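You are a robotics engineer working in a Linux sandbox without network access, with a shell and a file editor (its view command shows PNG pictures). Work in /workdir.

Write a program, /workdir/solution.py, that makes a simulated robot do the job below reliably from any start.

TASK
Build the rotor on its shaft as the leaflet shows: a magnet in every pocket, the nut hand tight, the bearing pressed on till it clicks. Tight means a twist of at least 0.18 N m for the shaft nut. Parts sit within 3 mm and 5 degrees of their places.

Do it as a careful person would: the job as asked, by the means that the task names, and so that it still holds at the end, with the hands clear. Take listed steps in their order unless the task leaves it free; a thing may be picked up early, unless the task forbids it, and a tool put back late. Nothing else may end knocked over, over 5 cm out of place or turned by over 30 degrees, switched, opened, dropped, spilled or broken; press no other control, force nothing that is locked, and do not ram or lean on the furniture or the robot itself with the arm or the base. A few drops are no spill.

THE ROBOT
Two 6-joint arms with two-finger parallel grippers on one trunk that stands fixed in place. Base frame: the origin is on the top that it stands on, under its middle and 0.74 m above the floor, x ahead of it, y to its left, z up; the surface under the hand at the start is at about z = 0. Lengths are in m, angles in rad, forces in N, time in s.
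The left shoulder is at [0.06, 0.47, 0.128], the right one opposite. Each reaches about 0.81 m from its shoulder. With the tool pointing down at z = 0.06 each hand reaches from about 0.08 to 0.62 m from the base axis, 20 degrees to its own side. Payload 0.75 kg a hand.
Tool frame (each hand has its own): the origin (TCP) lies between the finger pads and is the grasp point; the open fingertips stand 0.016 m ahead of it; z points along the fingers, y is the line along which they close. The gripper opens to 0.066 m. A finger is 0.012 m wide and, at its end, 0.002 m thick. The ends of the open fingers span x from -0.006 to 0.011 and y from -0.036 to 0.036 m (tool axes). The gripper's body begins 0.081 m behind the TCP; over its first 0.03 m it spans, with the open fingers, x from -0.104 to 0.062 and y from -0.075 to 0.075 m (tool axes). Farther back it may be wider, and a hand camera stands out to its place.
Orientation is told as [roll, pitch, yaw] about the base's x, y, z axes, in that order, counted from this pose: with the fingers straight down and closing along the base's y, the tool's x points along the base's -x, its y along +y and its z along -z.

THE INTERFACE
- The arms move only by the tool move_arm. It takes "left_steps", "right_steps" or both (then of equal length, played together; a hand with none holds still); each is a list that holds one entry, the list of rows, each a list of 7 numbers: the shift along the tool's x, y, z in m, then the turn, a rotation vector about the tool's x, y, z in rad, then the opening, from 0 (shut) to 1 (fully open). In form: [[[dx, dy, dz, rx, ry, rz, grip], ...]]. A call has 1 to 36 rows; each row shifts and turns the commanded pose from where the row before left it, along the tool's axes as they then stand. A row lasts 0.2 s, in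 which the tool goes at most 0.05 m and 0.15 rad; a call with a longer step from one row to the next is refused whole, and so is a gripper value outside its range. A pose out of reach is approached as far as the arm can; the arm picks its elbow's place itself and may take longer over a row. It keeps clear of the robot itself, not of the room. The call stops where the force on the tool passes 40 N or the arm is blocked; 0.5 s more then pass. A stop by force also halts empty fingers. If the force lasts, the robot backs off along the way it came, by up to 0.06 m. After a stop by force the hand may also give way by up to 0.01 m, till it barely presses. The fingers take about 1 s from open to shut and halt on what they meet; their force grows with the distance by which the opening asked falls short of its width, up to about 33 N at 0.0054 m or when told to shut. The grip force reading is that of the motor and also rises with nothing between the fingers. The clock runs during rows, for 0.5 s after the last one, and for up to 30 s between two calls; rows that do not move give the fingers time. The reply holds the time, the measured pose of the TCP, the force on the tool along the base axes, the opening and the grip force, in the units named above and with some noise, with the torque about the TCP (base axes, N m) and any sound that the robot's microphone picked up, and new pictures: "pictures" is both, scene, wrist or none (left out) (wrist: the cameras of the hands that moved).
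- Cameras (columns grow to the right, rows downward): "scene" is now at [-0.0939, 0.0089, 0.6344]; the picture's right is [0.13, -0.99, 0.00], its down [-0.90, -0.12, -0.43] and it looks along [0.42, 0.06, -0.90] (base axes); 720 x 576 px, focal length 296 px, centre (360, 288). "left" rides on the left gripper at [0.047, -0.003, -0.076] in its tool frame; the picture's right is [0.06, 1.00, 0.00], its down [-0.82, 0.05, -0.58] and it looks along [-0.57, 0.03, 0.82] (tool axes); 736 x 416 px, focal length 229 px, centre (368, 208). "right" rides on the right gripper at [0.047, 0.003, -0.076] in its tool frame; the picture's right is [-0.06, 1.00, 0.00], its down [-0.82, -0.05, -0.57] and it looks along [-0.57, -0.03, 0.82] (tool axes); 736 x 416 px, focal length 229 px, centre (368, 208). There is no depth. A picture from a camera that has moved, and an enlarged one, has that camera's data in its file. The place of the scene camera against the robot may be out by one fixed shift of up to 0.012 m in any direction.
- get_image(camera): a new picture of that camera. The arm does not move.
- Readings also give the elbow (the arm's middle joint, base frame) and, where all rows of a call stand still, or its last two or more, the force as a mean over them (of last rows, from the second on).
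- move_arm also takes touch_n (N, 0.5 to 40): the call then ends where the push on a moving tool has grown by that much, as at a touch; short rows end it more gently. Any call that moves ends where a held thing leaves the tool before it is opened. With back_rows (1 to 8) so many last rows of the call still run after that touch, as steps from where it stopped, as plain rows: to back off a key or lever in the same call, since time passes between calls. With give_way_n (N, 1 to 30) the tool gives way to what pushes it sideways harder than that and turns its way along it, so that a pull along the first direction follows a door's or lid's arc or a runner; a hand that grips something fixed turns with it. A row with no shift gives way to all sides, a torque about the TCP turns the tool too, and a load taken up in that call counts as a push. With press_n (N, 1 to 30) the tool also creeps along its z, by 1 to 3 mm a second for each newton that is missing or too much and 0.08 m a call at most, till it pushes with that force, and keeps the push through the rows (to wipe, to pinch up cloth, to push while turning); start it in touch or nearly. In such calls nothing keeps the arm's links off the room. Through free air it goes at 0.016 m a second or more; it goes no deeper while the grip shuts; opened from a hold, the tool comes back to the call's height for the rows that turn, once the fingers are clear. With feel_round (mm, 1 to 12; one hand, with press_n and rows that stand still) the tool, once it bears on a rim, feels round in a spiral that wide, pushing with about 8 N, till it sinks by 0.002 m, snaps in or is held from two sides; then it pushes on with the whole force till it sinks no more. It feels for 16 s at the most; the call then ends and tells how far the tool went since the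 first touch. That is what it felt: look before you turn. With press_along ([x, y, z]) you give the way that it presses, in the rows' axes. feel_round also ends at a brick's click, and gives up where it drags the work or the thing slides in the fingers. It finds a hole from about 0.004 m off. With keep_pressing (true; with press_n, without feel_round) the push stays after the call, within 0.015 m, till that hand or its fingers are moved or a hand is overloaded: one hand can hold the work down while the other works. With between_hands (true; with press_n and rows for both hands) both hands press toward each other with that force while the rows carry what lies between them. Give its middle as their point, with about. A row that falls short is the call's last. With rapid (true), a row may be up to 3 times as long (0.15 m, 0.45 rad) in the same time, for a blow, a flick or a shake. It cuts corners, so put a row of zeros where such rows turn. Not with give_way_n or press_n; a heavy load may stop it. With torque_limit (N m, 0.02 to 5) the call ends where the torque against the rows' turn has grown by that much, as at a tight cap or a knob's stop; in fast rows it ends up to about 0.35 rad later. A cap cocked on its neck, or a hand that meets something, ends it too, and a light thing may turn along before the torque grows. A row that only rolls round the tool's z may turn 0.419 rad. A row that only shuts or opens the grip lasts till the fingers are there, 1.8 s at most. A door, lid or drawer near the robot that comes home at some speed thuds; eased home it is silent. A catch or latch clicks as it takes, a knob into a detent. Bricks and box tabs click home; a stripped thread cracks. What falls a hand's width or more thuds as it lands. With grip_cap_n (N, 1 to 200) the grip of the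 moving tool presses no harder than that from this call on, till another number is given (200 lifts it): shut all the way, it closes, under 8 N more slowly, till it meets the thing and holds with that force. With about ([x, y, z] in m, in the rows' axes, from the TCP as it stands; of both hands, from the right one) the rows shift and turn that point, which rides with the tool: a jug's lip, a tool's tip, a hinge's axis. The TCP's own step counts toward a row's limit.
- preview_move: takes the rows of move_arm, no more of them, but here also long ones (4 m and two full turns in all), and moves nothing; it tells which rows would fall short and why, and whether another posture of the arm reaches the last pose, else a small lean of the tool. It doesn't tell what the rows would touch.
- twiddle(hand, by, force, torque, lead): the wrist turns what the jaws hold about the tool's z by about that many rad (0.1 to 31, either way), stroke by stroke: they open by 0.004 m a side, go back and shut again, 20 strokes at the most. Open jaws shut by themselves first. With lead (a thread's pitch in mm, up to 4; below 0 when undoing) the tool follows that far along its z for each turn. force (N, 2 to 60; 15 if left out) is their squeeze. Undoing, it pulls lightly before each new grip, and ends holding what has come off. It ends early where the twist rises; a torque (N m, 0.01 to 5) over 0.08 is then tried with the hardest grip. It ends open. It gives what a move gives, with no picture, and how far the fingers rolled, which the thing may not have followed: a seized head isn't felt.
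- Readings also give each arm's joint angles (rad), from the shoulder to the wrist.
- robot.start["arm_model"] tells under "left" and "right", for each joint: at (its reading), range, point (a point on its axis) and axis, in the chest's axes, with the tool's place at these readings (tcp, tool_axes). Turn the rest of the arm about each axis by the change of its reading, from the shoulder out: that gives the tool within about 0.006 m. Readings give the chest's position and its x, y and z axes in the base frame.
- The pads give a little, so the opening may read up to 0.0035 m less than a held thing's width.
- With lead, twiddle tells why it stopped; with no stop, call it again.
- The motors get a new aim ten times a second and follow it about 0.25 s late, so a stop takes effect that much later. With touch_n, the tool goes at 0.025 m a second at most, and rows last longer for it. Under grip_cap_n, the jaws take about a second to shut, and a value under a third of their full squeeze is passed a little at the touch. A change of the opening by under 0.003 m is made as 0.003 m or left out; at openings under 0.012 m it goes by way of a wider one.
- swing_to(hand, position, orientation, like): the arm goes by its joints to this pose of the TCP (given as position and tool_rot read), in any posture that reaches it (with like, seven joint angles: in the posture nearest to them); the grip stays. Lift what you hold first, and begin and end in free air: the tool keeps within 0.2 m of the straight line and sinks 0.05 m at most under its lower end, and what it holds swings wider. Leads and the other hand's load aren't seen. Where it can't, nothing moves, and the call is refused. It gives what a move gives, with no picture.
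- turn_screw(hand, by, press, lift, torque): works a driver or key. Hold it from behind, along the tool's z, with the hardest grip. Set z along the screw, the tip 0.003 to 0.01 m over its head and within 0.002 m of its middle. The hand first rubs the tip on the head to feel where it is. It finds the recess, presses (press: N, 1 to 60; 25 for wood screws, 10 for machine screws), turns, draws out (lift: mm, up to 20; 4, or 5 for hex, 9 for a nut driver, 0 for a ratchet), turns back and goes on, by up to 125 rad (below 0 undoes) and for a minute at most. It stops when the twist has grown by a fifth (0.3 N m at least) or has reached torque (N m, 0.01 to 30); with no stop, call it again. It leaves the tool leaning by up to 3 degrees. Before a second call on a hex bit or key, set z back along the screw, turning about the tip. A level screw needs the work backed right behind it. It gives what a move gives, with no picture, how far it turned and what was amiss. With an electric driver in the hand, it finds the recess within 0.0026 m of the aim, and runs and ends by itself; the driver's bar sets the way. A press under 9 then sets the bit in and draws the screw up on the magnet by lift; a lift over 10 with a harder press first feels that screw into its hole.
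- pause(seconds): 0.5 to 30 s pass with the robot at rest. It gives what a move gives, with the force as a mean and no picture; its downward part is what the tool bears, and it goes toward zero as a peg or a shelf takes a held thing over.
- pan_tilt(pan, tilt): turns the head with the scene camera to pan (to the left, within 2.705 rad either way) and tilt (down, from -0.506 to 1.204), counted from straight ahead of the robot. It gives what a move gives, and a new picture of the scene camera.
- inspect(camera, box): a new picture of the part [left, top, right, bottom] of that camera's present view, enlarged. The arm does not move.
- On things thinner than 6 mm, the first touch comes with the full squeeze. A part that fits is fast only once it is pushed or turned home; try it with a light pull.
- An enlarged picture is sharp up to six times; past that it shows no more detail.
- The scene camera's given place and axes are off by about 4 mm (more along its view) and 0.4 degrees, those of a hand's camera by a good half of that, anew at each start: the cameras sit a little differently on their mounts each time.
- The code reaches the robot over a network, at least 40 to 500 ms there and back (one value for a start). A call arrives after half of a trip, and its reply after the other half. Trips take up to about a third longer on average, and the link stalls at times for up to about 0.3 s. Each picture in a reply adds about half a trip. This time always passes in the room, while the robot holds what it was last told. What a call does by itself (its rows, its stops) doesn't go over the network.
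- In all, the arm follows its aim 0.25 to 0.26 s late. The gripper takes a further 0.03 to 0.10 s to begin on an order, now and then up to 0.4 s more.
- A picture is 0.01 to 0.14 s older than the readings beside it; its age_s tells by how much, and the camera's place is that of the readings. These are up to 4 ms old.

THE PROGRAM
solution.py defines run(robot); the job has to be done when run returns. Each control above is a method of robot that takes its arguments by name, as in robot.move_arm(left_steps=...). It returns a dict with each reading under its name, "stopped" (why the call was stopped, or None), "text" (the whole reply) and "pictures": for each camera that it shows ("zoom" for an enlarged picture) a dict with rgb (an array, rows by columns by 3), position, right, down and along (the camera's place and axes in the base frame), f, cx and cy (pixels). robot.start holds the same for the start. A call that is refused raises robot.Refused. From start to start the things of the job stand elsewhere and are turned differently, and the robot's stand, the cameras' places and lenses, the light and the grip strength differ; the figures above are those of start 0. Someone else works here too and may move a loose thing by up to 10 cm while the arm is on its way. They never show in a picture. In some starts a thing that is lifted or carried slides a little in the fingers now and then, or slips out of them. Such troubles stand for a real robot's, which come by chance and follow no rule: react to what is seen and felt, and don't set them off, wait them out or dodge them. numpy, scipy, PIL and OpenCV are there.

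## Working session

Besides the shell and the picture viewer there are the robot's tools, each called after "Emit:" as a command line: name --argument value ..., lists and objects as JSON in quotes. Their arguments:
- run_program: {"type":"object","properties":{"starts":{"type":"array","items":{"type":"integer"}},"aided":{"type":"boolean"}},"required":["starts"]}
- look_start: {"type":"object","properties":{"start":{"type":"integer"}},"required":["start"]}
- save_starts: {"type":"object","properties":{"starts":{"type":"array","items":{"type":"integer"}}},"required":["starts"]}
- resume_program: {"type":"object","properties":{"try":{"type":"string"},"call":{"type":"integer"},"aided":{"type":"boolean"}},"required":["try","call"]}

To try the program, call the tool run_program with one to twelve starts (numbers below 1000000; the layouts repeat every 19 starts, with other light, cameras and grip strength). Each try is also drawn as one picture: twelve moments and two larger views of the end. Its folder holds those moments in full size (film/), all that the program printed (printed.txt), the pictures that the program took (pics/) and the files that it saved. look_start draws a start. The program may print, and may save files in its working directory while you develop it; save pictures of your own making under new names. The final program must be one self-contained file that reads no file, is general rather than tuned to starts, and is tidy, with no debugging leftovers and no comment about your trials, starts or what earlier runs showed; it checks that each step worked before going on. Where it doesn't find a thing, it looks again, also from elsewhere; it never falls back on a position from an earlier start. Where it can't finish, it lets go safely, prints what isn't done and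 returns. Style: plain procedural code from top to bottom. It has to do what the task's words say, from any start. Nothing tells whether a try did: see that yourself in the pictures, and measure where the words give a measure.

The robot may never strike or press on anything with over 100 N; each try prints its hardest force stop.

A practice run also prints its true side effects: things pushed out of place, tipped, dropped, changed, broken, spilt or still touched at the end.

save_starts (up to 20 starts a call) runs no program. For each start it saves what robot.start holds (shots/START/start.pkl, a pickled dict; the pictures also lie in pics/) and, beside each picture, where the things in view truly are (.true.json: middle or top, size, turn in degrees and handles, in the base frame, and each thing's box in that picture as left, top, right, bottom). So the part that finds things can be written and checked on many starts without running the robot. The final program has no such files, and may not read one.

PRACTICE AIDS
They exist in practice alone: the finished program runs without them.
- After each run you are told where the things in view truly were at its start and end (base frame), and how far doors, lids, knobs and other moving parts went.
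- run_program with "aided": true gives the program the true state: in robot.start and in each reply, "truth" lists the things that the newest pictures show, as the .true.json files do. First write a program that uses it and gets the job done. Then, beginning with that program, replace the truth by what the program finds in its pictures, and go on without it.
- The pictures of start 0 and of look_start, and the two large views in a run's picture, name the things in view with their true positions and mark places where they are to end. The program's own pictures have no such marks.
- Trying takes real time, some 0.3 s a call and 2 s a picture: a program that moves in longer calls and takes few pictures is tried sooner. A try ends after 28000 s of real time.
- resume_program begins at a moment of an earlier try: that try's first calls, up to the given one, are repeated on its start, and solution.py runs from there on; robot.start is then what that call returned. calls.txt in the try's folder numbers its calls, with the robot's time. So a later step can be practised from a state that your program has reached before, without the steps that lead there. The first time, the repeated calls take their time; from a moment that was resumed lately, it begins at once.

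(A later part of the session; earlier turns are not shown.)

```bash
cd /workdir && for d in runs/084_*; do echo $d; grep -c pan_tilt $d/calls.txt; wc -l < $d/calls.txt; cat $d/printed.txt | tail -3; done
```

```text
runs/084_start1125
2
602
The nut is tightened with 0.33 N m.
The bearing is home, with a click.
runs/084_start1126
1
557
The nut is tightened with 0.34 N m.
The bearing is home, with a click.
runs/084_start1127
1
610
The nut is tightened with 0.41 N m.
The bearing is home, with a click.
runs/084_start1128
5
935
The nut is tightened with 0.35 N m.
The bearing is home, with a click.
runs/084_start1129
2
661
The nut is tightened with 0.33 N m.
The bearing is home, with a click.
runs/084_start1130
1
552
The nut is tightened with 0.36 N m.
The bearing is home, with a click.
runs/084_start1131
1
593
The nut is tightened with 0.34 N m.
The bearing is home, with a click.
runs/084_start1132
1
548
The nut is tightened with 0.33 N m.
The bearing is home, with a click.
runs/084_start1133
1
601
The nut is tightened with 0.34 N m.
The bearing is home, with a click.
runs/084_start1134
5
764
Not done: magnet 1, magnet 2, magnet 3, magnet 4, magnet 5, magnet 6, second disc, nut, tightening the nut, bearing - the magnet is not to be seen where a hand can get it
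runs/084_start1135
2
666
The nut is tightened with 0.38 N m.
The bearing is home, with a click.
runs/084_start1136
2
684
The nut is tightened with 0.34 N m.
The bearing is home, with a click.
```

```bash
cd /workdir && python3 dev/pockets.py '084_*'; cat dev/p9_a_astray.py
```

```text
# ---------------------------------------------------------------- parts that have been moved or dropped


def survey(job):
    """Looks at the table from the head, with the arms out of the way."""
    for arm in job.arms:
        park(arm)
    job.robot.pan_tilt(pan=job.head[0], tilt=job.head[1])
    return scene_view(job.robot)


def new_things(job):
    """The places where the head's view differs from its first one, other than by what the work explains."""
    for solid in job.homes + loose_solids(job) + job.built:
        hide(job.view, solid, 7)
    for sheet in job.sheets:
        hide(job.view, sheet, 16)
    points = grid(0.5, 0.002) + (0.2, 0, 0.006)
    side = int(np.sqrt(len(points)))
    first, now = (sample(view.image, project(view, points.reshape(side, side, 3)))
                  for view in (job.first_view, job.view))
    change = cv2.blur(norm(now - first * np.median(now / (first + 1e-6), (0, 1))).astype(np.float32), (3, 3)).ravel()
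    new = (change > 14) & in_sight(job.view, project(job.view, points))
    count, labels = cv2.connectedComponents(cv2.dilate(new.reshape(side, side).astype(np.uint8), np.ones((5, 5))))
    blobs = [points[new & (labels.ravel() == k)] for k in range(1, count)]
    return [blob.mean(0) * (1, 1, 0) for blob in blobs if len(blob) > 8]


def viewpoints(job, centre, height, least_room):
    """The hand that is best placed to look at the centre, and two poses for it that look from different sides.
    No poses if there is no room for them."""
    solids, options = obstacles(job), []
    for arm, yaw, back in product(job.arms, np.arange(0, 360, 30) * DEG, (0.035, 0.11)):
        T = hand_pose(centre + rz(yaw) @ (-back, 0, height), yaw)
        past_rotor = np.linspace(centre + 0.005 * UP, apply(T, arm.mount[:3, 3]), 30)[5:]
        blocked = min(clearance(solids, past_rotor) - 0.015, 0) * (centre[2] < COLLAR - 0.005)
        T = within_reach(arm, T) if spare_reach(arm, T) > -0.06 else T
        room_left = room(arm, T, FULL_GAP, solids)
        if room_left > least_room:
            options.append((merit(room_left) + 0.3 * blocked - 0.4 * back + 0.002 * (arm is job.last), arm, yaw, T))
    pairs = [(min(a[0], b[0]) + 0.3 * a[0] + 0.02 * (50 * DEG < abs(wrap(a[2] - b[2])) < 130 * DEG), a[1], [a[3], b[3]])
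             for a, b in permutations(options, 2) if a[1] is b[1]]
    return max(pairs, key=lambda pair: pair[0], default=(0, None, []))[1:]


def resting(part, centre, leaning, spin):
    """Poses that differ by a turn about the vertical, in which the part rests on the centre's height
    with its middle over the centre."""
    turns = [0] if leaning == 0 and part.name not in ("magnet", "nut") else range(0, 360, 10)
    axes = rot((0, leaning * DEG, 0)) @ rz(spin * DEG)
    poses = [pose(axes=rz(a * DEG) @ axes) @ pose(-part.height / 2 * UP) for a in turns]
    return [shifted(T, centre - apply(T, part.solid)[:, 2].min() * UP) for T in poses]


def lies_flat(P):
    return np.abs(P[2, :3]).max() > np.cos(5 * DEG)


def guesses(views, part, centre, half, heights):
    """The part's likeliest pose for each of the ways in which it may lean."""
    edges, pixel = thinned(ANY_WAY[part.name], 90), 0.0018 if half < 0.05 else 0.0025
    spins = {"magnet": range(0, 180, 30 if half < 0.05 else 90), "nut": (0, 30)}.get(part.name, (0,))
    return [best_places(views, resting(part, centre, leaning, spin), edges, grid(half, pixel, heights), pixel)[0]
            for leaning, spin in [(0, 0), *product(range(15, 91, 15) if half < 0.05 else (90,), spins)]]


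def aligned(view, part, P):
    """The view, with its camera shifted by the few millimetres that put the part at P."""
    seen = best_places(view, [P], thinned(ANY_WAY[part.name], 90), grid(0.004, 0.001), 0.0012)[0]
    return SimpleNamespace(**dict(vars(view), camera=P @ inv(seen) @ view.camera))


def plainness(view, P):
    """Whether the faces of a magnet at this pose look right: without edges on them, the upper one not yellow."""
    faces = placed(P, MAGNET_FACES)
    upper_face = faces[faces[:, 8] > faces[:, 8].max() - 0.01, :3]
    pixels = project(view, faces[np.sum(faces[:, 6:9] * unit(view.camera[:3, 3] - faces[:, :3]), 1) > 0.25, :3])[None]
    slopes = [norm(sample(view.image, pixels + step) - sample(view.image, pixels - step)) for step in np.eye(2)]
    return np.clip(1.25 - 1.5 * np.mean(np.hypot(*slopes) > 10), 0, 1) * (warmth_at(view, upper_face) < 1.45)


def likeness(view, part, P):
    """How surely the view shows the part at about this pose."""
    edges = ANY_WAY[part.name]
    if apply(inv(P), view.camera[:3, 3])[2] < 0:
        P = overturned(part, P)
    P = fit(view, P, edges, (1.5, 1.5, 1.5, 1, 1, 1.5), (1.5, 1, 0.6, 0.5))
    return certainty(view, P, edges) * (plainness(view, P) if part is A_MAGNET else coloured_like(view, part, P))


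def plausibility(job, part, P):
    """Falls with each grip that has failed at this place, where the shaft would pierce a ring
    other than through its bore, and where a magnet would float or be sunk in anything but a slot."""
    middle = apply(P, part.height / 2 * UP)
    untried = 0.7 ** sum(norm(middle - place) < 0.008 for place, _ in job.failed)
    if part is not A_MAGNET:
        off_axis, level = norm((middle - job.stand[:3, 3])[:2]), abs(P[2, 2])
        return untried * (off_axis > max(0.008, 0.8 * part.radius * level) or off_axis < 0.005 and level > 0.9)
    points = apply(P, MAGNET_FACES[:, :3])
    outside_slots = points[points[:, 2] > A_TRAY.height] if abs(P[2, 2]) > 0.9 else points
    solids = [ConvexHull(solid - 0.05 * UP * (solid[:, 2:] == 0)).equations
              for solid in fixtures(job) + job.built + loose_solids(job)]
    gap = min(points[:, 2].min(), clearance(solids, outside_slots))
    return untried * np.exp(-(max(abs(gap) - 0.0025, 0) / 0.007) ** 2)


def identify(job, part, views, centre, half, heights):
    """A certainty and the pose of the part in these views. It counts in a pose's favour
    if it lies flat, and if the views agree on it as they are."""
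    results = []
    for guess in guesses(views, part, centre, half, heights):
        tilt_doubt = 1 if lies_flat(guess) else 8
        for trust, pair in ((1, views), (0.9, [aligned(view, part, guess) for view in views])):
            P = fit(pair, guess, ANY_WAY[part.name], (3, 3, 3, tilt_doubt, tilt_doubt, 8), (3, 2, 1.5, 1, 0.7))
            shares = [likeness(view, part, P) for view in pair]
            weight = trust * plausibility(job, part, P) * (1 if lies_flat(P) else 0.82)
            results.append((weight * (sum(shares) + min(shares)) / 3, P))
    share, P = max(results, key=lambda entry: entry[0])
    log('look_for', part.name, centre / MM, half, '%.2f' % share, xyh(P), (apply(P, part.height / 2 * UP) / MM).round(), truth_of(part, P))  #D
    return share, P if P[2, 2] >= 0 else overturned(part, P)


def look_for(job, part, centre, half, heights=(0, 0.003, 0.013)):
    """Looks from two sides for the part, however it lies, within half of the centre. Gives a certainty and its pose."""
    height = 0.06 + max(heights) + max(half, part.height)
    arm, poses = viewpoints(job, centre, height, -0.005 if half < 0.05 else 0.02)
    if not poses:
        return 0, pose()
    use(job, arm)
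    arm.opening, views = FULL_GAP, []
    for T in poses:
        if not gets_to(arm, T):
            arm.barred.append(T)
            return look_for(job, part, centre, half, heights)
        command(arm, [])
        views.append(hand_view(arm, centre + (np.median(heights) + 0.013) * UP, half + part.radius + 0.012))
        for solid in loose_solids(job) + job.built * int(centre[2] == 0):
            hide(views[-1], solid, 3)
    return identify(job, part, views, centre, half, heights)


def places_to_look(job, part, near, seat):
    """Where the part may be, the likeliest places first: centre, half width and heights of each."""
    def by_distance(places):
        in_reach = [place for place in places if 0.14 < min(norm(place - arm.points[0]) for arm in job.arms) < 0.66]
        return sorted((place * (1, 1, 0) for place in in_reach), key=lambda place: norm(place - near))

    if part is A_MAGNET:
        on_stand = [(job.stand[:3, 3] + STACK_TOP * UP, 0.025, (-0.008, 0))]
    else:
        on_stand = [(seat[:3, 3], 0.009, np.arange(0, SHAFT_TIP - seat[2, 3], 0.012)),
                    (job.stand[:3, 3] + min(seat[2, 3], NUT_SEAT) * UP, 0.025, (0,))]
    if near[2] > COLLAR and norm(near[:2] - seat[:2, 3]) < 0.05:
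        yield from on_stand
    elif near[2] < 0.05:
        yield near * (1, 1, 0), 0.025
    job.view = survey(job)
    job.view.camera = shifted(job.view.camera, job.camera_error)
    for solid in loose_solids(job) + job.built:
        hide(job.view, solid)
    alike = [] if part is A_MAGNET else locate(job.view, part, CELLS, CELL / 2, 0.002, 3)
    likely = [P[:3, 3] for share, P in alike if share > 0.7 and coloured_like(job.view, part, P)]
    changed = new_things(job)
    log('new things', np.round(np.array(by_distance(changed)) / MM).tolist(), 'near', near / MM, ['%.2f %s' % (s, xyh(P)[:2]) for s, P in alike])  #D
    seen = []
    for places in (likely, changed + [near], [P[:3, 3] for _, P in alike], [home.mean(0) for home in job.homes]):
        for place in by_distance(places)[:7]:
            if all(norm(place - other) > 0.012 for other in seen):
                seen.append(place)
                yield place, 0.025
    yield from on_stand
    for cell in by_distance(CELLS):
        yield cell, CELL / 2


def search(job, part, near, seat):
    """The pose of the part that was last near there. A doubtful sighting counts only
    if it is off the rotor and no better one turns up."""
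    best = 0, None
    for looks, place in enumerate(places_to_look(job, part, near, seat)):
        share, P = look_for(job, part, *place)
        if share > max(best[0], 0.5 * on_rotor(job, P)):
            best = share, P
        if best[0] > max(0.37, 0.54 - 0.012 * looks):
            return best[1]
    raise Trouble("the %s is not to be seen where a hand can get it" % part.name)


def fetch(job, part, P):
    """Grips the part as it lies and puts it on a bare place, upright if it can.
    Gives its pose then, or None if no hand gets hold of it."""
    plan = plan_fetch(job, part, P)
    arm, T, edges, middle = plan.arm, plan.tool, ANY_WAY[part.name], part.height / 2 * UP
    log('fetch', arm.name, '%.3f' % plan.worth, xyh(T), '%.1f' % (plan.gap / MM), plan.sets_up, xyh(pose(axes=plan.turn @ P[:3, :3])))  #D
    job.failed.append((apply(P, middle), T[:3, 1]))
    if plan.worth < -0.015:
        return None
    use(job, arm)
    arm.opening = plan.gap
    arrived = gets_to(arm, shifted(T, -0.055 * T[:3, 2]))
    for back, doubt in ((0.055, 0.012), (0.025, 0.004)):
        if arrived:
            move(arm, shifted(T, -back * T[:3, 2]), 0.01)
            settle(arm, shifted(T, -back * T[:3, 2]), (1.5, 2, 1), 3)
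        if not is_at(arm, shifted(T, -back * T[:3, 2]), 0.01):
            arm.barred.append(T)
            return fetch(job, part, P)
        view = hand_view(arm, apply(P, middle), max(part.radius, part.height / 2) + doubt)
        seen = best_places(view, [P], thinned(edges, 110), grid(doubt, 0.001, (-0.002, 0, 0.002)), 0.001)[0]
        seen = fit(view, seen, edges, (3, 3, 1, 1.5, 1.5, 3), (1.5, 1, 0.6, 0.5))
        log('again', '%.2f' % certainty(view, seen, edges), (difference(seen, P) / U).round(1), truth_of(part, seen))  #D
        if certainty(view, seen, edges) > 0.35:
            shift = apply(seen, middle) - apply(P, middle)
            T, P = shifted(T, shift), shifted(P, shift)
    if touch_down(arm, T, T[:3, 2], 0.008):
        move(arm, shifted(arm.tool, 0.001 * UP), learn=False)
    if arm.tool[2, 3] > T[2, 3] + 0.008:
        arm.barred.append(T)
    set_opening(arm, 0)
    state(arm, 'shut', T)  #D
    held = inv(arm.tool) @ P
    held[1, 3] -= apply(held, middle)[1]
    if arm.gap < 0.002 or not lifts(arm, UP if on_rotor(job, P) else -T[:3, 2]):
        let_go(arm, plan.gap)
        return None
    job.failed.clear()
    return put_down(job, arm, part, held, plan.turn @ P[:3, :3], plan.gap)


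def recover(job, part, near, seat):
    """Finds the part that was last near there, and sees to it that it stands upright and free on the table."""
    for _ in range(12):
        P = seen = search(job, part, near, seat)
        upright = levelled(part, P)
        elsewhere = norm(upright[:3, 3] - near) > 0.025
        cramped = max(rooms(job, arm, part, upright, 0.025).max() for arm in job.arms) < ENOUGH
        try:
            if lean(P) > 3 * DEG or P[2, 3] > 0.007 or cramped or not elsewhere:
                P = fetch(job, part, P)
        except Slipped:
            log('SLIPPED in fetch', xyh(job.last.tool))  #D
            near = job.last.tool[:3, 3]
            let_go(job.last, FULL_GAP if job.last.tool[2, 3] > 0.1 else open_for(part))
            continue
        if P is None:
            near = apply(seen, part.height / 2 * UP)
        elif abs(P[2, 2]) < 0.9:
            near = apply(P, part.height / 2 * UP)
        else:
            job.lying[part.name].append(levelled(part, P))
            return
    raise Trouble("the %s cannot be stood up" % part.name)


def turn_over(job, part):
    """Turns the part that stands on the table onto its edge, and from there onto its other face."""
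    P, sided = overturned(part, job.lying[part.name].pop()), SimpleNamespace(**dict(vars(part), sided=True))
    for _ in range(4):
        try:
            P = fetch(job, sided, P)
        except Slipped:
            log('SLIPPED in turn_over', xyh(job.last.tool))  #D
            let_go(job.last, open_for(part))
            return
        if P is None:
            return
        if P[2, 2] > 0.9:
            job.lying[part.name].append(levelled(part, P))
            return
```

View /tmp/pockets.png

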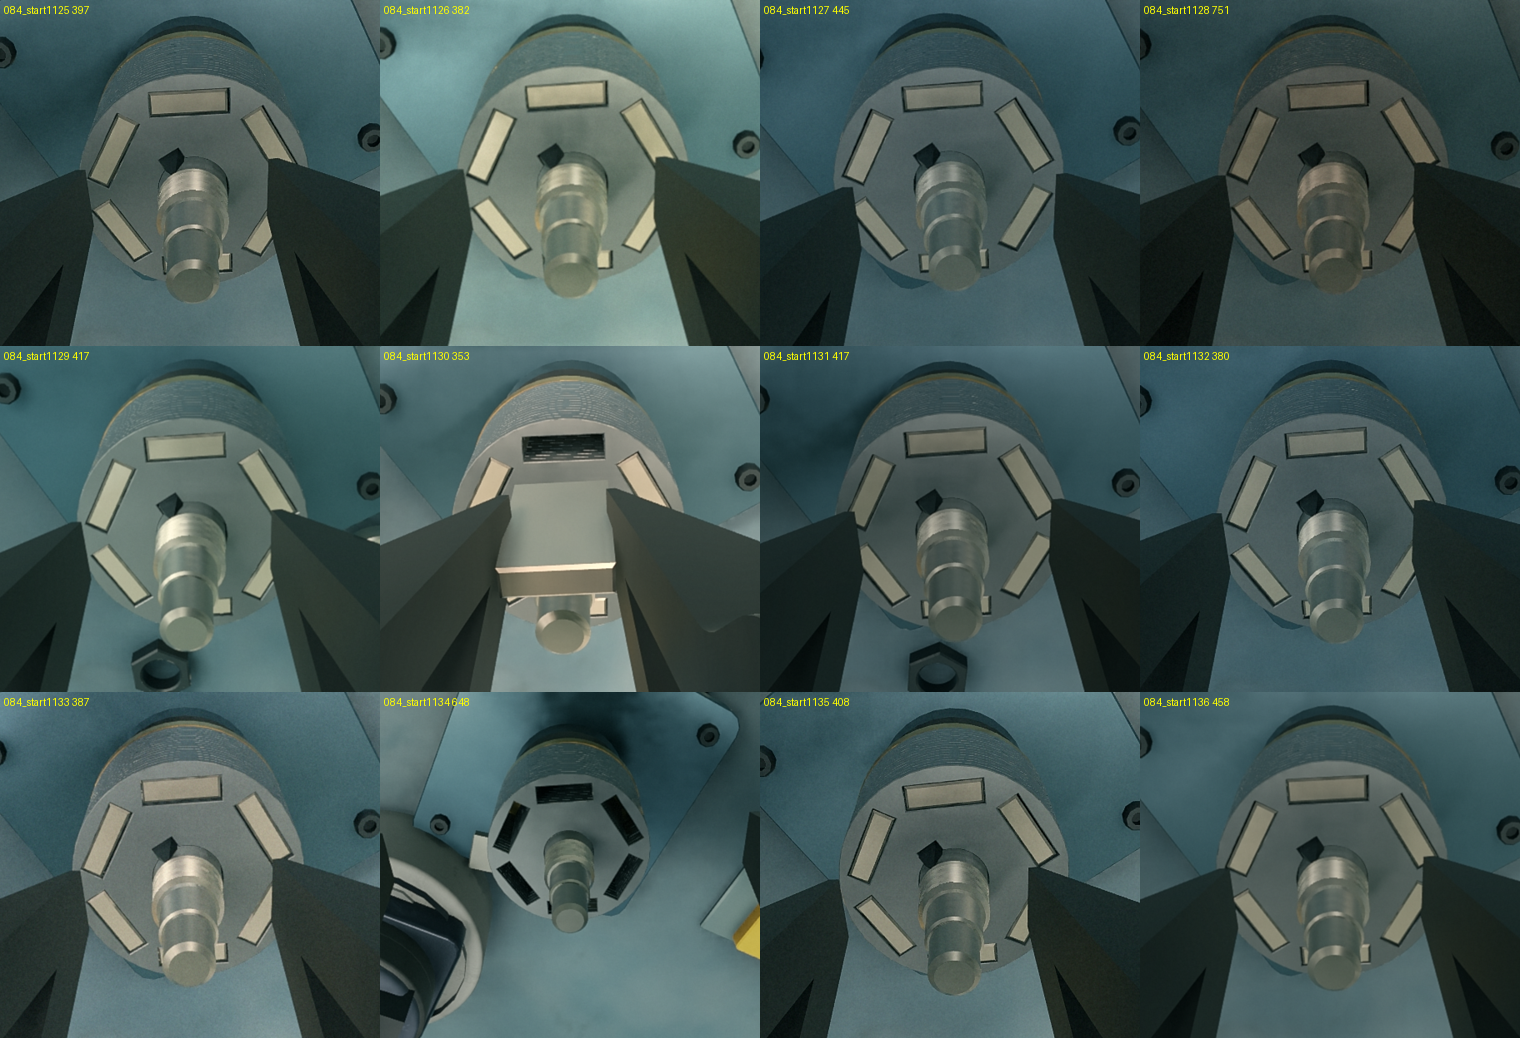

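```bash
cd /workdir && cat dev/strip.py; python3 dev/strip.py 084_start1130 353 385 5; cp /tmp/ev.png /tmp/ev1130.png
```

```text
import glob, json, sys
from PIL import Image, ImageDraw
run,lo,hi=sys.argv[1],int(sys.argv[2]),int(sys.argv[3]); cols=int(sys.argv[4]) if len(sys.argv)>4 else 7
num=lambda q:int(q.split('/')[-1].split('_')[0])
ps=sorted([q for q in glob.glob('runs/%s/pics/*_zoom.png'%run) if json.load(open(q[:-3]+'json'))['position'][2]<0.45 and lo<=num(q)<=hi],key=num)
W=1720//cols; H=W*416//736
M=Image.new('RGB',(W*cols,H*((len(ps)+cols-1)//cols)))
for i,p in enumerate(ps):
    im=Image.open(p).convert('RGB').resize((W,H)); ImageDraw.Draw(im).text((3,3),'%d'%num(p),fill='yellow'); M.paste(im,(i%cols*W,i//cols*H))
M.save('/tmp/ev.png')
```

View /tmp/ev1130.png

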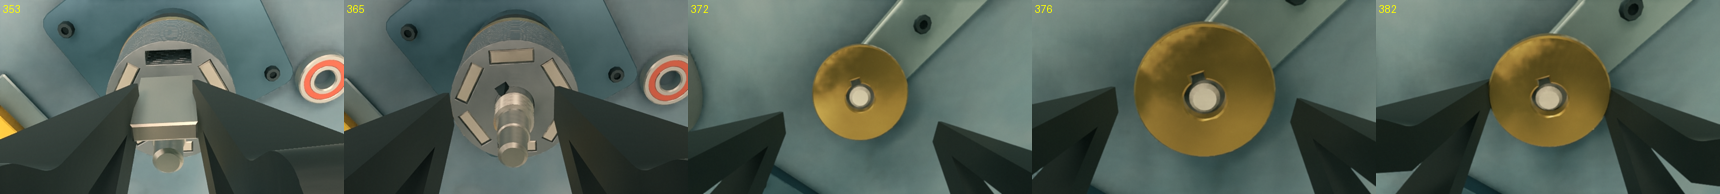

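```bash
cd /workdir && cut -c1-150 runs/084_start1134/calls.txt | sed -n '1,3p'; grep -n pan_tilt runs/084_start1134/calls.txt | cut -c1-120; ls runs/084_start1134; ls runs/084_start1134/pics | wc -l
```

```text
1 2.1 s move_arm
2 3.6 s move_arm
3 5.0 s pan_tilt
3:3 5.0 s pan_tilt
157:157 272.4 s pan_tilt
206:206 389.4 s pan_tilt
307:307 630.5 s pan_tilt
461:461 979.3 s pan_tilt
calls.txt
film
film.png
pics
printed.txt
solution.py
352
```

```bash
cd /workdir && sed -n '125,160p' runs/084_start1134/calls.txt | tr '\n' ';'; echo; ls runs/084_start1134/pics | grep png | tr '\n' ' ' | cut -c1-1800; python3 dev/strip.py 084_start1134 95 175 5
```

```text
125 214.1 s move_arm;126 216.2 s move_arm;127 216.5 s inspect;128 217.7 s move_arm;129 219.2 s move_arm;130 220.6 s move_arm;131 220.8 s inspect;132 222.4 s move_arm;133 223.8 s move_arm;134 225.1 s move_arm;135 226.5 s move_arm;136 227.8 s move_arm;137 229.2 s move_arm;138 230.5 s move_arm;139 232.2 s move_arm;140 232.5 s inspect;141 234.6 s move_arm;142 236.6 s move_arm;143 238.2 s move_arm;144 239.5 s move_arm;145 241.4 s move_arm;146 243.2 s move_arm;147 244.5 s move_arm;148 248.7 s move_arm;149 250.0 s move_arm;150 251.2 s move_arm;151 251.4 s inspect;152 255.3 s move_arm;153 256.7 s move_arm;154 257.8 s move_arm;155 258.1 s inspect;156 271.1 s move_arm;157 272.4 s pan_tilt;158 272.8 s get_image;159 273.2 s inspect;160 273.5 s inspect;
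000_left.png 000_right.png 000_scene.png 003_scene.png 004_scene.png 005_zoom.png 006_zoom.png 007_zoom.png 008_zoom.png 009_zoom.png 010_zoom.png 011_right.png 014_zoom.png 017_zoom.png 019_zoom.png 022_zoom.png 026_left.png 028_zoom.png 031_zoom.png 033_zoom.png 036_zoom.png 041_zoom.png 046_zoom.png 051_zoom.png 057_zoom.png 090_zoom.png 095_zoom.png 105_zoom.png 115_zoom.png 121_zoom.png 147_zoom.png 153_zoom.png 158_zoom.png 168_zoom.png 180_zoom.png 185_zoom.png 188_scene.png 189_scene.png 190_zoom.png 191_zoom.png 192_zoom.png 193_zoom.png 194_zoom.png 195_zoom.png 199_zoom.png 205_zoom.png 211_zoom.png 216_zoom.png 222_zoom.png 227_zoom.png 233_zoom.png 238_zoom.png 242_scene.png 243_scene.png 244_zoom.png 245_zoom.png 246_zoom.png 247_zoom.png 248_zoom.png 249_zoom.png 253_zoom.png 258_zoom.png 264_zoom.png 269_zoom.png 275_zoom.png 280_zoom.png 286_zoom.png 291_zoom.png 298_zoom.png 303_zoom.png 309_zoom.png 314_zoom.png 321_zoom.png 326_zoom.png 331_zoom.png 337_zoom.png 342_zoom.png 348_zoom.png 351_scene.png 352_scene.png 353_zoom.png 354_zoom.png 355_zoom.png 356_zoom.png 357_zoom.png 358_zoom.png 362_zoom.png 367_zoom.png 373_zoom.png 378_zoom.png 383_zoom.png 388_zoom.png 394_zoom.png 399_zoom.png 405_zoom.png 411_zoom.png 416_zoom.png 421_zoom.png 428_zoom.png 433_zoom.png 438_zoom.png 443_zoom.png 449_zoom.png 454_zoom.png 459_zoom.png 465_zoom.png 471_zoom.png 476_zoom.png 482_zoom.png 486_zoom.png 504_zoom.png 509_zoom.png 513_scene.png 514_scene.png 515_zoom.png 516_zoom.png 517_zoom.png 518_zoom.png 519_zoom.png 520_zoom.png 524_zoom.png 529_zoom.png 534_zoom.png 539_zoom.png 545_zoom.png 550_zoom.png 555_zoom.png 561_zoom.png 568_zoom.png 573_zoom.png 580_zoom.png 585_zoom.png 591_zoom.png 596_zoom.png 601_zoom.png 606_zoom.png 612_zoom.png 618_zo
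```

View /tmp/ev.png

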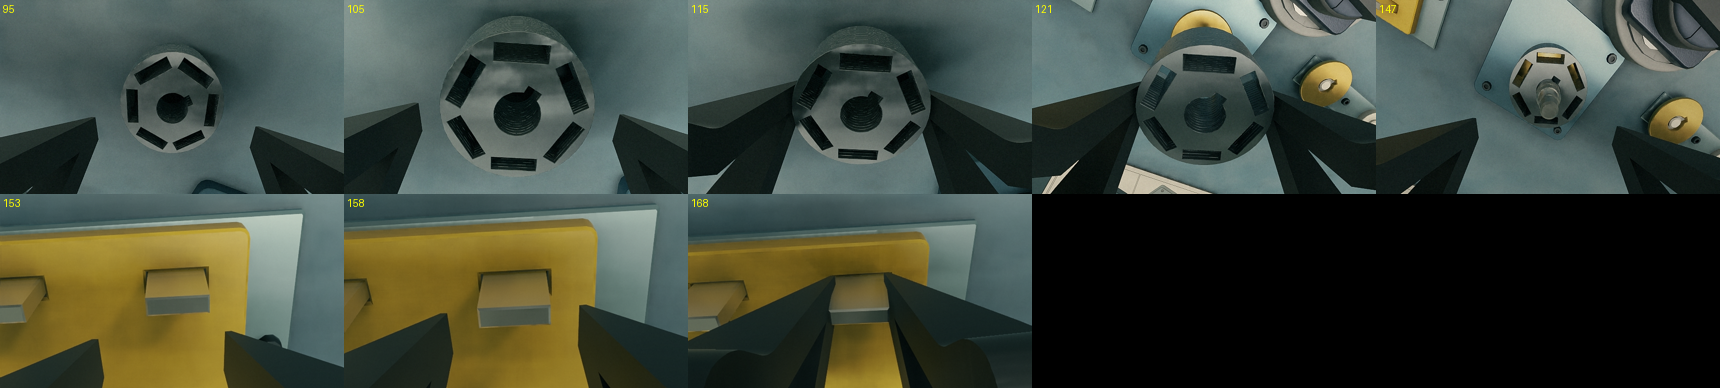

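```bash
cd /workdir && python3 dev/strip.py 084_start1134 175 512 7
```

```text
(no output)
```

View /tmp/ev.png

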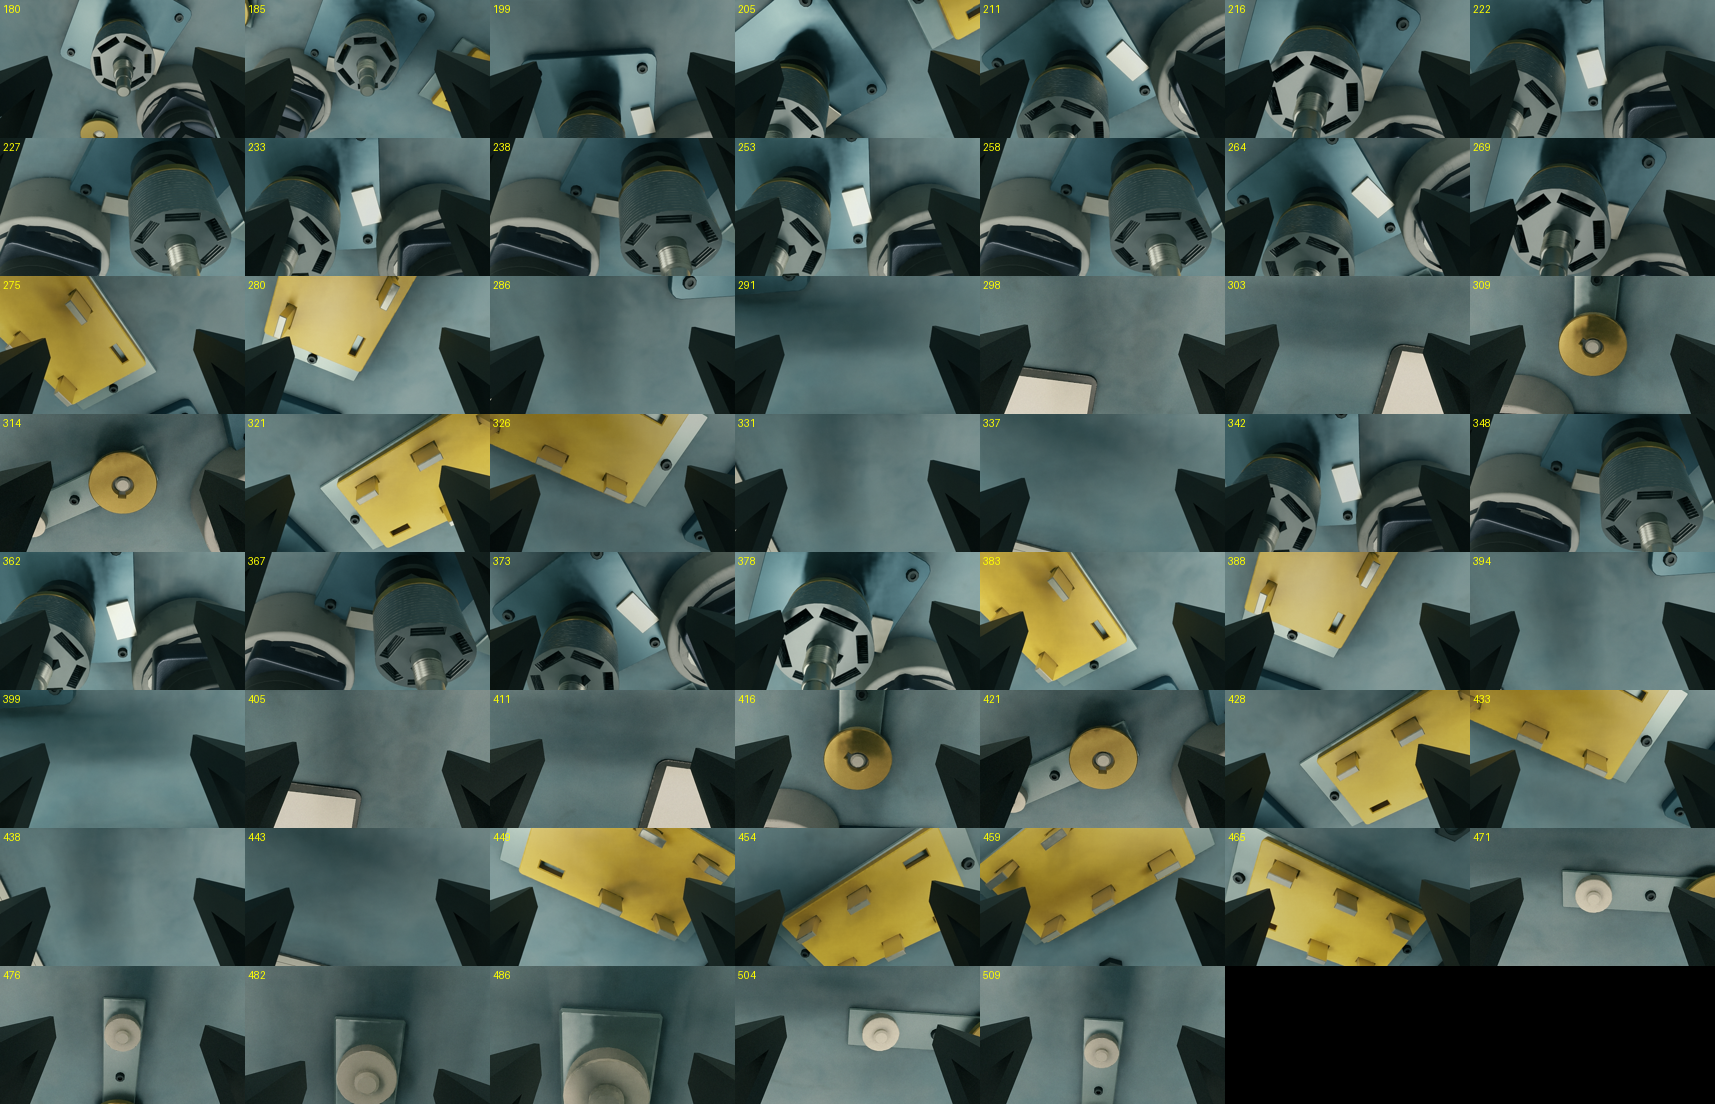

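View /workdir/runs/084_start1134/film.png

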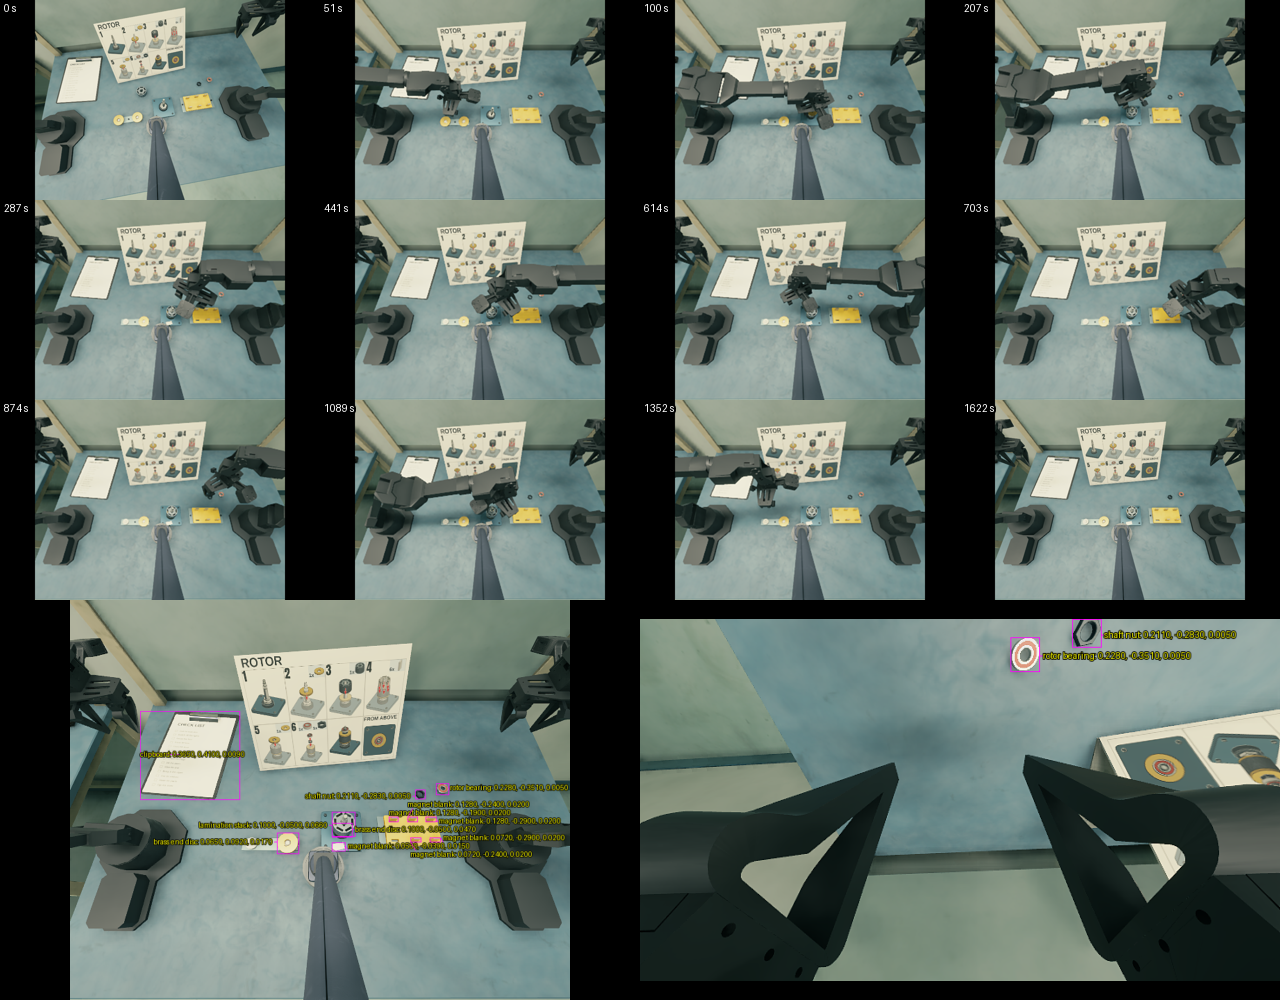

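```bash
cd /workdir && cat dev/p6_plan.py
```

```text
# ---------------------------------------------------------------- choosing hand and grasp


def filled(xs, ys, zs):
    return cuboid(*(np.linspace(low, high, int((high - low) / 10) + 2) for low, high in (xs, ys)), zs)


CROSSBAR = filled((-35, 35), (-75, 75), (-75, -112))
BODY = np.vstack([CROSSBAR, filled((30, 65), (-12, 12), (-72, -100)), filled((-110, -30), (-24, 24), (-100, -150)),
                  cuboid((-35, 0, 35), (-35, 0, 35), (-150, -195, -240))])
POLE = np.vstack([cylinder(62, 0, 0), cylinder(62, 500, 500) - (0.175, 0, 0)])
ENOUGH = 0.003  # the least room that a pose has to leave
HEAVY_REACH = 0.6  # farther out, the shoulder does not lift the stack


def on_rotor(job, P):
    return norm(P[:2, 3] - job.stand[:2, 3]) < 0.045 and P[2, 3] > COLLAR - 0.005


def fixtures(job):
    """The low things that are screwed to the table: the stand's base, the tray, the pegs' bar."""
    screw = cylinder(4.5, 0, 8)
    solids = [apply(job.stand, A_STAND.solid), apply(job.tray, A_TRAY.solid), apply(job.tray, TRAY_PLATE)]
    solids += [apply(job.stand, screw + (x, y, 0.0072)) for x, y in product((-0.043, 0.043), repeat=2)]
    solids += [apply(job.tray, screw + (0, y, 0)) for y in (-0.081, 0.081)]
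    solids += [np.vstack([cylinder(16, 0, 14), cylinder(6, 0, 21)]) + peg for peg in job.pegs]
    if len(job.pegs) == 2:
        x, y, _ = job.pegs[1] - job.pegs[0]
        bar = np.vstack([PEG_FOOT @ rz(np.arctan2(y, x)).T + peg for peg in job.pegs])
        solids += [bar, screw + np.mean(job.pegs, 0)]
    return solids


def fixed_solids(job):
    """The robot's pole and shoulders, shifted as the calibration has it, the fixtures, and the sheets."""
    shift = np.mean([arm.shift for arm in job.arms], 0) * (1, 1, 0)
    bases = [cylinder(72, 0, 200) + arm.points[0] * (1, 1, 0) + shift for arm in job.arms]
    sheets = [np.vstack([sheet, sheet + (0.07, 0, 0.27)]) for sheet in job.sheets]
    return [POLE + shift, *bases, *fixtures(job), *sheets]


def loose_solids(job, but=None):
    return [apply(P, part.solid) for part in LOOSE for P in job.lying[part.name] if P is not but]


def obstacles(job, but=None):
    """The planes that bound each solid on the table, but for the part at that pose, and the rotor if it is there."""
    sizes = [(8.3, 0, 98), (6.3, 0, 123)]
    if but is None or not on_rotor(job, but):
        sizes += [(28, 0, 88), (16, 0, 111)]
    solids = fixed_solids(job) + loose_solids(job, but) + [apply(job.stand, cylinder(*size)) for size in sizes]
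    return [ConvexHull(points).equations for points in solids]


def clearance(solids, points):
    return min((points @ planes[:, :3].T + planes[:, 3]).max(1).min() for planes in solids)


def room(arm, T, gap, solids):
    """How far the tool at this pose is from the nearest limit: a solid, the arm's reach, a joint's end,
    a pose that the arm has failed to reach."""
    corners = np.array(finger_solids(gap)).reshape(2, -1, 4, 3)
    fingers = apply(T, np.linspace(corners[:, :-1], corners[:, 1:], 4).reshape(-1, 3)) + 0.003 * UP
    body = apply(T, BODY)
    spare_turn = arm.limits[5, 1] - abs(roll(arm, T) - arm.offsets[5])
    if is_tilted(T):
        joints = joints_for(arm, T)
        to_ends = np.r_[joints - arm.limits[:, 0], arm.limits[:, 1] - joints]
        spare_turn = min(to_ends.min(), joints[4] - 0.3, 1.9 - abs(joints[3]))
    outline = body if is_tilted(T) else apply(T, CROSSBAR)
    from_base = norm((outline - arm.shift - arm.points[0])[:, :2]).min() - 0.097
    from_barred = [norm(difference(T, B) * np.repeat((1, 0.05), 3)) - 0.04 for B in arm.barred]
    return min(clearance(solids, body), body[:, 2].min(), from_base, 3 * clearance(solids, fingers),
               spare_reach(arm, T), 0.1 * (spare_turn - 4 * DEG), *from_barred)


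def merit(room_left):
    """More room is better, but beyond 25 mm hardly so."""
    return np.minimum(room_left, 0.025 + 0.05 * (room_left - 0.025))


def open_for(part):
    return min(part.width + 0.012, FULL_GAP)


def grasp_pose(part, P, turn):
    """The tool's pose to hold the part that is at P, turned so far about the part's axis."""
    return P @ pose(axes=rz(turn)) @ hand_pose((part.pad, 0, part.tips + TIPS), 0)


def grasp_turns(part):
    return np.arange(0, 360, part.period if part is A_NUT or part is A_MAGNET else 10) * DEG


def rooms(job, arm, part, P, rise):
    """The room at P and on the way up from there, for each of the part's grasps."""
    solids = obstacles(job, P)
    tools = [grasp_pose(part, P, turn) for turn in grasp_turns(part)]
    return np.array([min(room(arm, T, open_for(part), solids), spare_reach(arm, shifted(T, rise * UP))) for T in tools])


def rooms_to_mount(job, arm, part, seat):
    """The room at the seat for each of the part's grasps. Where the seat is a little tight
    for both hands, the best that can be had counts as enough."""
    rise = 0.04 if part is A_MAGNET else SHAFT_TIP + 0.006 - seat[2, 3]
    by_hand = {hand.name: rooms(job, hand, part, seat, rise) for hand in job.arms}
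    return by_hand[arm.name] + np.clip(2 * ENOUGH - np.max(list(by_hand.values())), 0, 0.015)


def best_turn(job, arm, part, P, seat):
    """The grasp with the most room for taking the part and for mounting it, or else for taking it.
    Gives its turn, the room for taking and the room for both."""
    to_take = rooms(job, arm, part, P, 0.025)
    to_mount = rooms_to_mount(job, arm, part, seat)
    both = np.minimum(to_take, to_mount if part.name in KEYWAYS else to_mount.max())
    swings = np.abs([roll(arm, grasp_pose(part, P, turn)) - arm.joints[5] for turn in grasp_turns(part)])
    best = np.argmax(merit(both if both.max() > ENOUGH else to_take) - 0.0005 * swings)
    return grasp_turns(part)[best], to_take[best], both[best]


def choose(job, part, seat):
    """The hand and the part of this kind that suit each other best, and whether that hand can mount it at once."""
    options = []
    for arm, P in product(job.arms, job.lying[part.name]):
        _, to_take, both = best_turn(job, arm, part, P, seat)
        ease = min(0.12, *(spare_reach(arm, grasp_pose(part, Q, 0)) for Q in (P, seat)))
        options.append((both > ENOUGH, merit(both if both > ENOUGH else to_take) + 0.03 * ease, arm, P))
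    at_once, _, arm, P = max(options, key=lambda option: option[:2])
    return arm, P, at_once


def levelled(part, P):
    """The pose in which the part stands exactly upright where it is at P."""
    middle = apply(P, part.height / 2 * UP)
    return pose(middle - part.height / 2 * UP, rz(np.arctan2(P[1, 0], P[0, 0])))


def overturned(part, P):
    """The pose in which the part fills the same space with its faces swapped."""
    return P @ pose(part.height * UP, rot((np.pi, 0, 0)))


def room_to_go_on(job, part, P):
    """The room that either hand has to take the part at P or, if it isn't upright,
    the room that one of them has to spare in setting it up."""
    if abs(P[2, 2]) < 0.9:
        plan = plan_fetch(job, part, P)
        return plan.room - 2 * ENOUGH if plan.sets_up else -2 * ENOUGH
    return min(rooms(job, arm, part, levelled(part, P), 0.025).max() for arm in job.arms)


def free_spots(job, near):
    """Bare places on the table. Those come first that are near, open, and in reach of both hands."""
    solids = obstacles(job)
    spots = np.array([spot for spot in grid(0.36, 0.024) + (0.2, 0, 0) if 0 < spot[0] < 0.42])
    gaps = np.array([clearance(solids, spot[None] + 0.002 * UP) for spot in spots])
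    patches = sample(job.view.image, project(job.view, spots[:, None] + grid(0.032, 0.004)))
    bare = (gaps > 0.04) & (np.ptp(patches, axis=1).max(1) < 0.3 * patches.mean((1, 2)))
    reach = np.array([min(spare_reach(arm, hand_pose(spot + 0.07 * UP, 0)) for arm in job.arms) for spot in spots])
    costs = norm(spots - near * (1, 1, 0)) - 3 * np.minimum(reach, 0.025) - 3 * np.minimum(gaps, 0.07)
    return spots[bare][np.argsort(costs[bare])]


def plan_put(job, arm, part, held, axes, gap):
    """The tool's pose to put the held part down at a free spot, with these axes but for a turn about
    the vertical: where there is room, and if possible also for the next grip."""
    solids, middle, fallbacks = obstacles(job), part.height / 2 * UP, []
    for spot in free_spots(job, arm.tool[:3, 3])[:100]:
        options = []
        for angle in np.arange(0, 360, 30) * DEG:
            P = pose(spot - rz(angle) @ axes @ middle, rz(angle) @ axes)
            T = shifted(P, -apply(P, part.solid)[:, 2].min() * UP) @ inv(held)
            options.append((merit(room(arm, T, gap, solids)) - 0.001 * abs(roll(arm, T)), T))
        for worth, T in sorted(options, key=lambda option: -option[0])[:4]:
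            if worth > 0:
                later = room_to_go_on(job, part, T @ held)
                if min(worth, later) > 2 * ENOUGH:
                    return T
                fallbacks.append((min(worth, 2 * ENOUGH) + np.clip(later, -2 * ENOUGH, 2 * ENOUGH) / 4, T))
    if not fallbacks:
        raise Trouble("there is no room to put the %s down" % part.name)
    return max(fallbacks, key=lambda option: option[0])[1]


def righting_turns(part, P, y):
    """The turns about the level line y that set the part up or, if it is sided, bring its upper face further up."""
    if part.sided:
        return [turn for turn in (-np.pi / 2, np.pi / 2) if (rot(turn * y) @ P[:3, 2])[2] > P[2, 2] + 0.7]
    return np.arctan2(P[:3, 2] @ np.cross(UP, y), P[2, 2]) + np.pi * np.arange(-1, 2)


def fetch_options(job, arm, part, P, spare, aside, pitches, skews):
    """Grips on a part however it lies: with the opening so much wider than it, so far (a share of its length) off
    its middle, leaning by these pitches and askew by these angles. Best are those that allow a righting turn."""
    solids, corners, middle = obstacles(job, P), apply(P, part.solid), apply(P, part.height / 2 * UP)
    lines = [P[:3, :3] @ rz(a * DEG)[:, 1] for a in range(0, 360, {"magnet": 90, "nut": 30}.get(part.name, 10))]
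    for y, pitch, skew in product(lines + [P[:3, 2], -P[:3, 2]], np.radians(pitches), np.radians(skews)):
        slope, y = abs(y[2]), rz(skew) @ unit(y * (1, 1, 0))
        if slope > 0.6:
            continue
        x, gap = np.cross(UP, y), min(np.ptp(corners @ y) + spare, FULL_GAP)
        turns = [turn for turn in righting_turns(part, P, y) if -53 * DEG < pitch + turn < 46 * DEG]
        axes = rot(pitch * y) @ np.c_[x, y, -UP]
        T = pose(middle + aside * np.ptp(corners @ x) * x, axes) @ pose((-0.0035, 0, 0.006 - TIPS))
        lowest = min(apply(T, finger)[:, 2].min() for finger in finger_solids(gap))
        T = shifted(T, -axes[:, 2] * max(0, corners[:, 2].min() - lowest) / np.cos(pitch))
        room_left = min(room(arm, shifted(T, -back * axes[:, 2]), gap, solids) for back in (0, 0.03))
        if part is A_STACK:
            room_left = min(room_left, HEAVY_REACH - norm((middle - arm.points[1])[:2]))
        sets_up = bool(turns) and abs(P[:3, 2] @ y) < 0.6 and room_left > (2 * ENOUGH if pitch != 0 else 0)
        turn = rot(turns[0] * y) if sets_up and abs(turns[0]) > 10 * DEG else np.eye(3)
        failures = sum(norm(middle - place) < 0.008 and abs(y @ across) > 0.9 for place, across in job.failed)
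        flaws = 0.03 * slope + 0.005 * abs(pitch) + 0.012 * abs(skew) + 0.008 * abs(aside) + 0.006 * failures
        worth = merit(room_left) + 0.03 * sets_up - flaws
        yield SimpleNamespace(worth=worth, room=room_left, arm=arm, tool=T, gap=gap, turn=turn, sets_up=sets_up)


def plan_fetch(job, part, P):
    """The best grip on a part however it lies. Narrow and slanting ones are tried only where it is cramped."""
    slants = 0, 14, -14, 23, -23, 32, -34, 40, -47
    manners = [(0.012, 0, (0, 40, -47), (0,)), (0.007, 0, slants, (0,))]
    if part is A_MAGNET:
        manners += [(0.007, 0, slants, (15, -15))] + [(0.007, aside, slants, (0, 15, -15)) for aside in (0.3, -0.3)]
    options = []
    for manner in manners:
        options += [option for arm in job.arms for option in fetch_options(job, arm, part, P, *manner)]
        best = max(options, key=lambda option: option.worth)
        if best.worth > 3 * ENOUGH and best.room > ENOUGH:
            break
    return best
```

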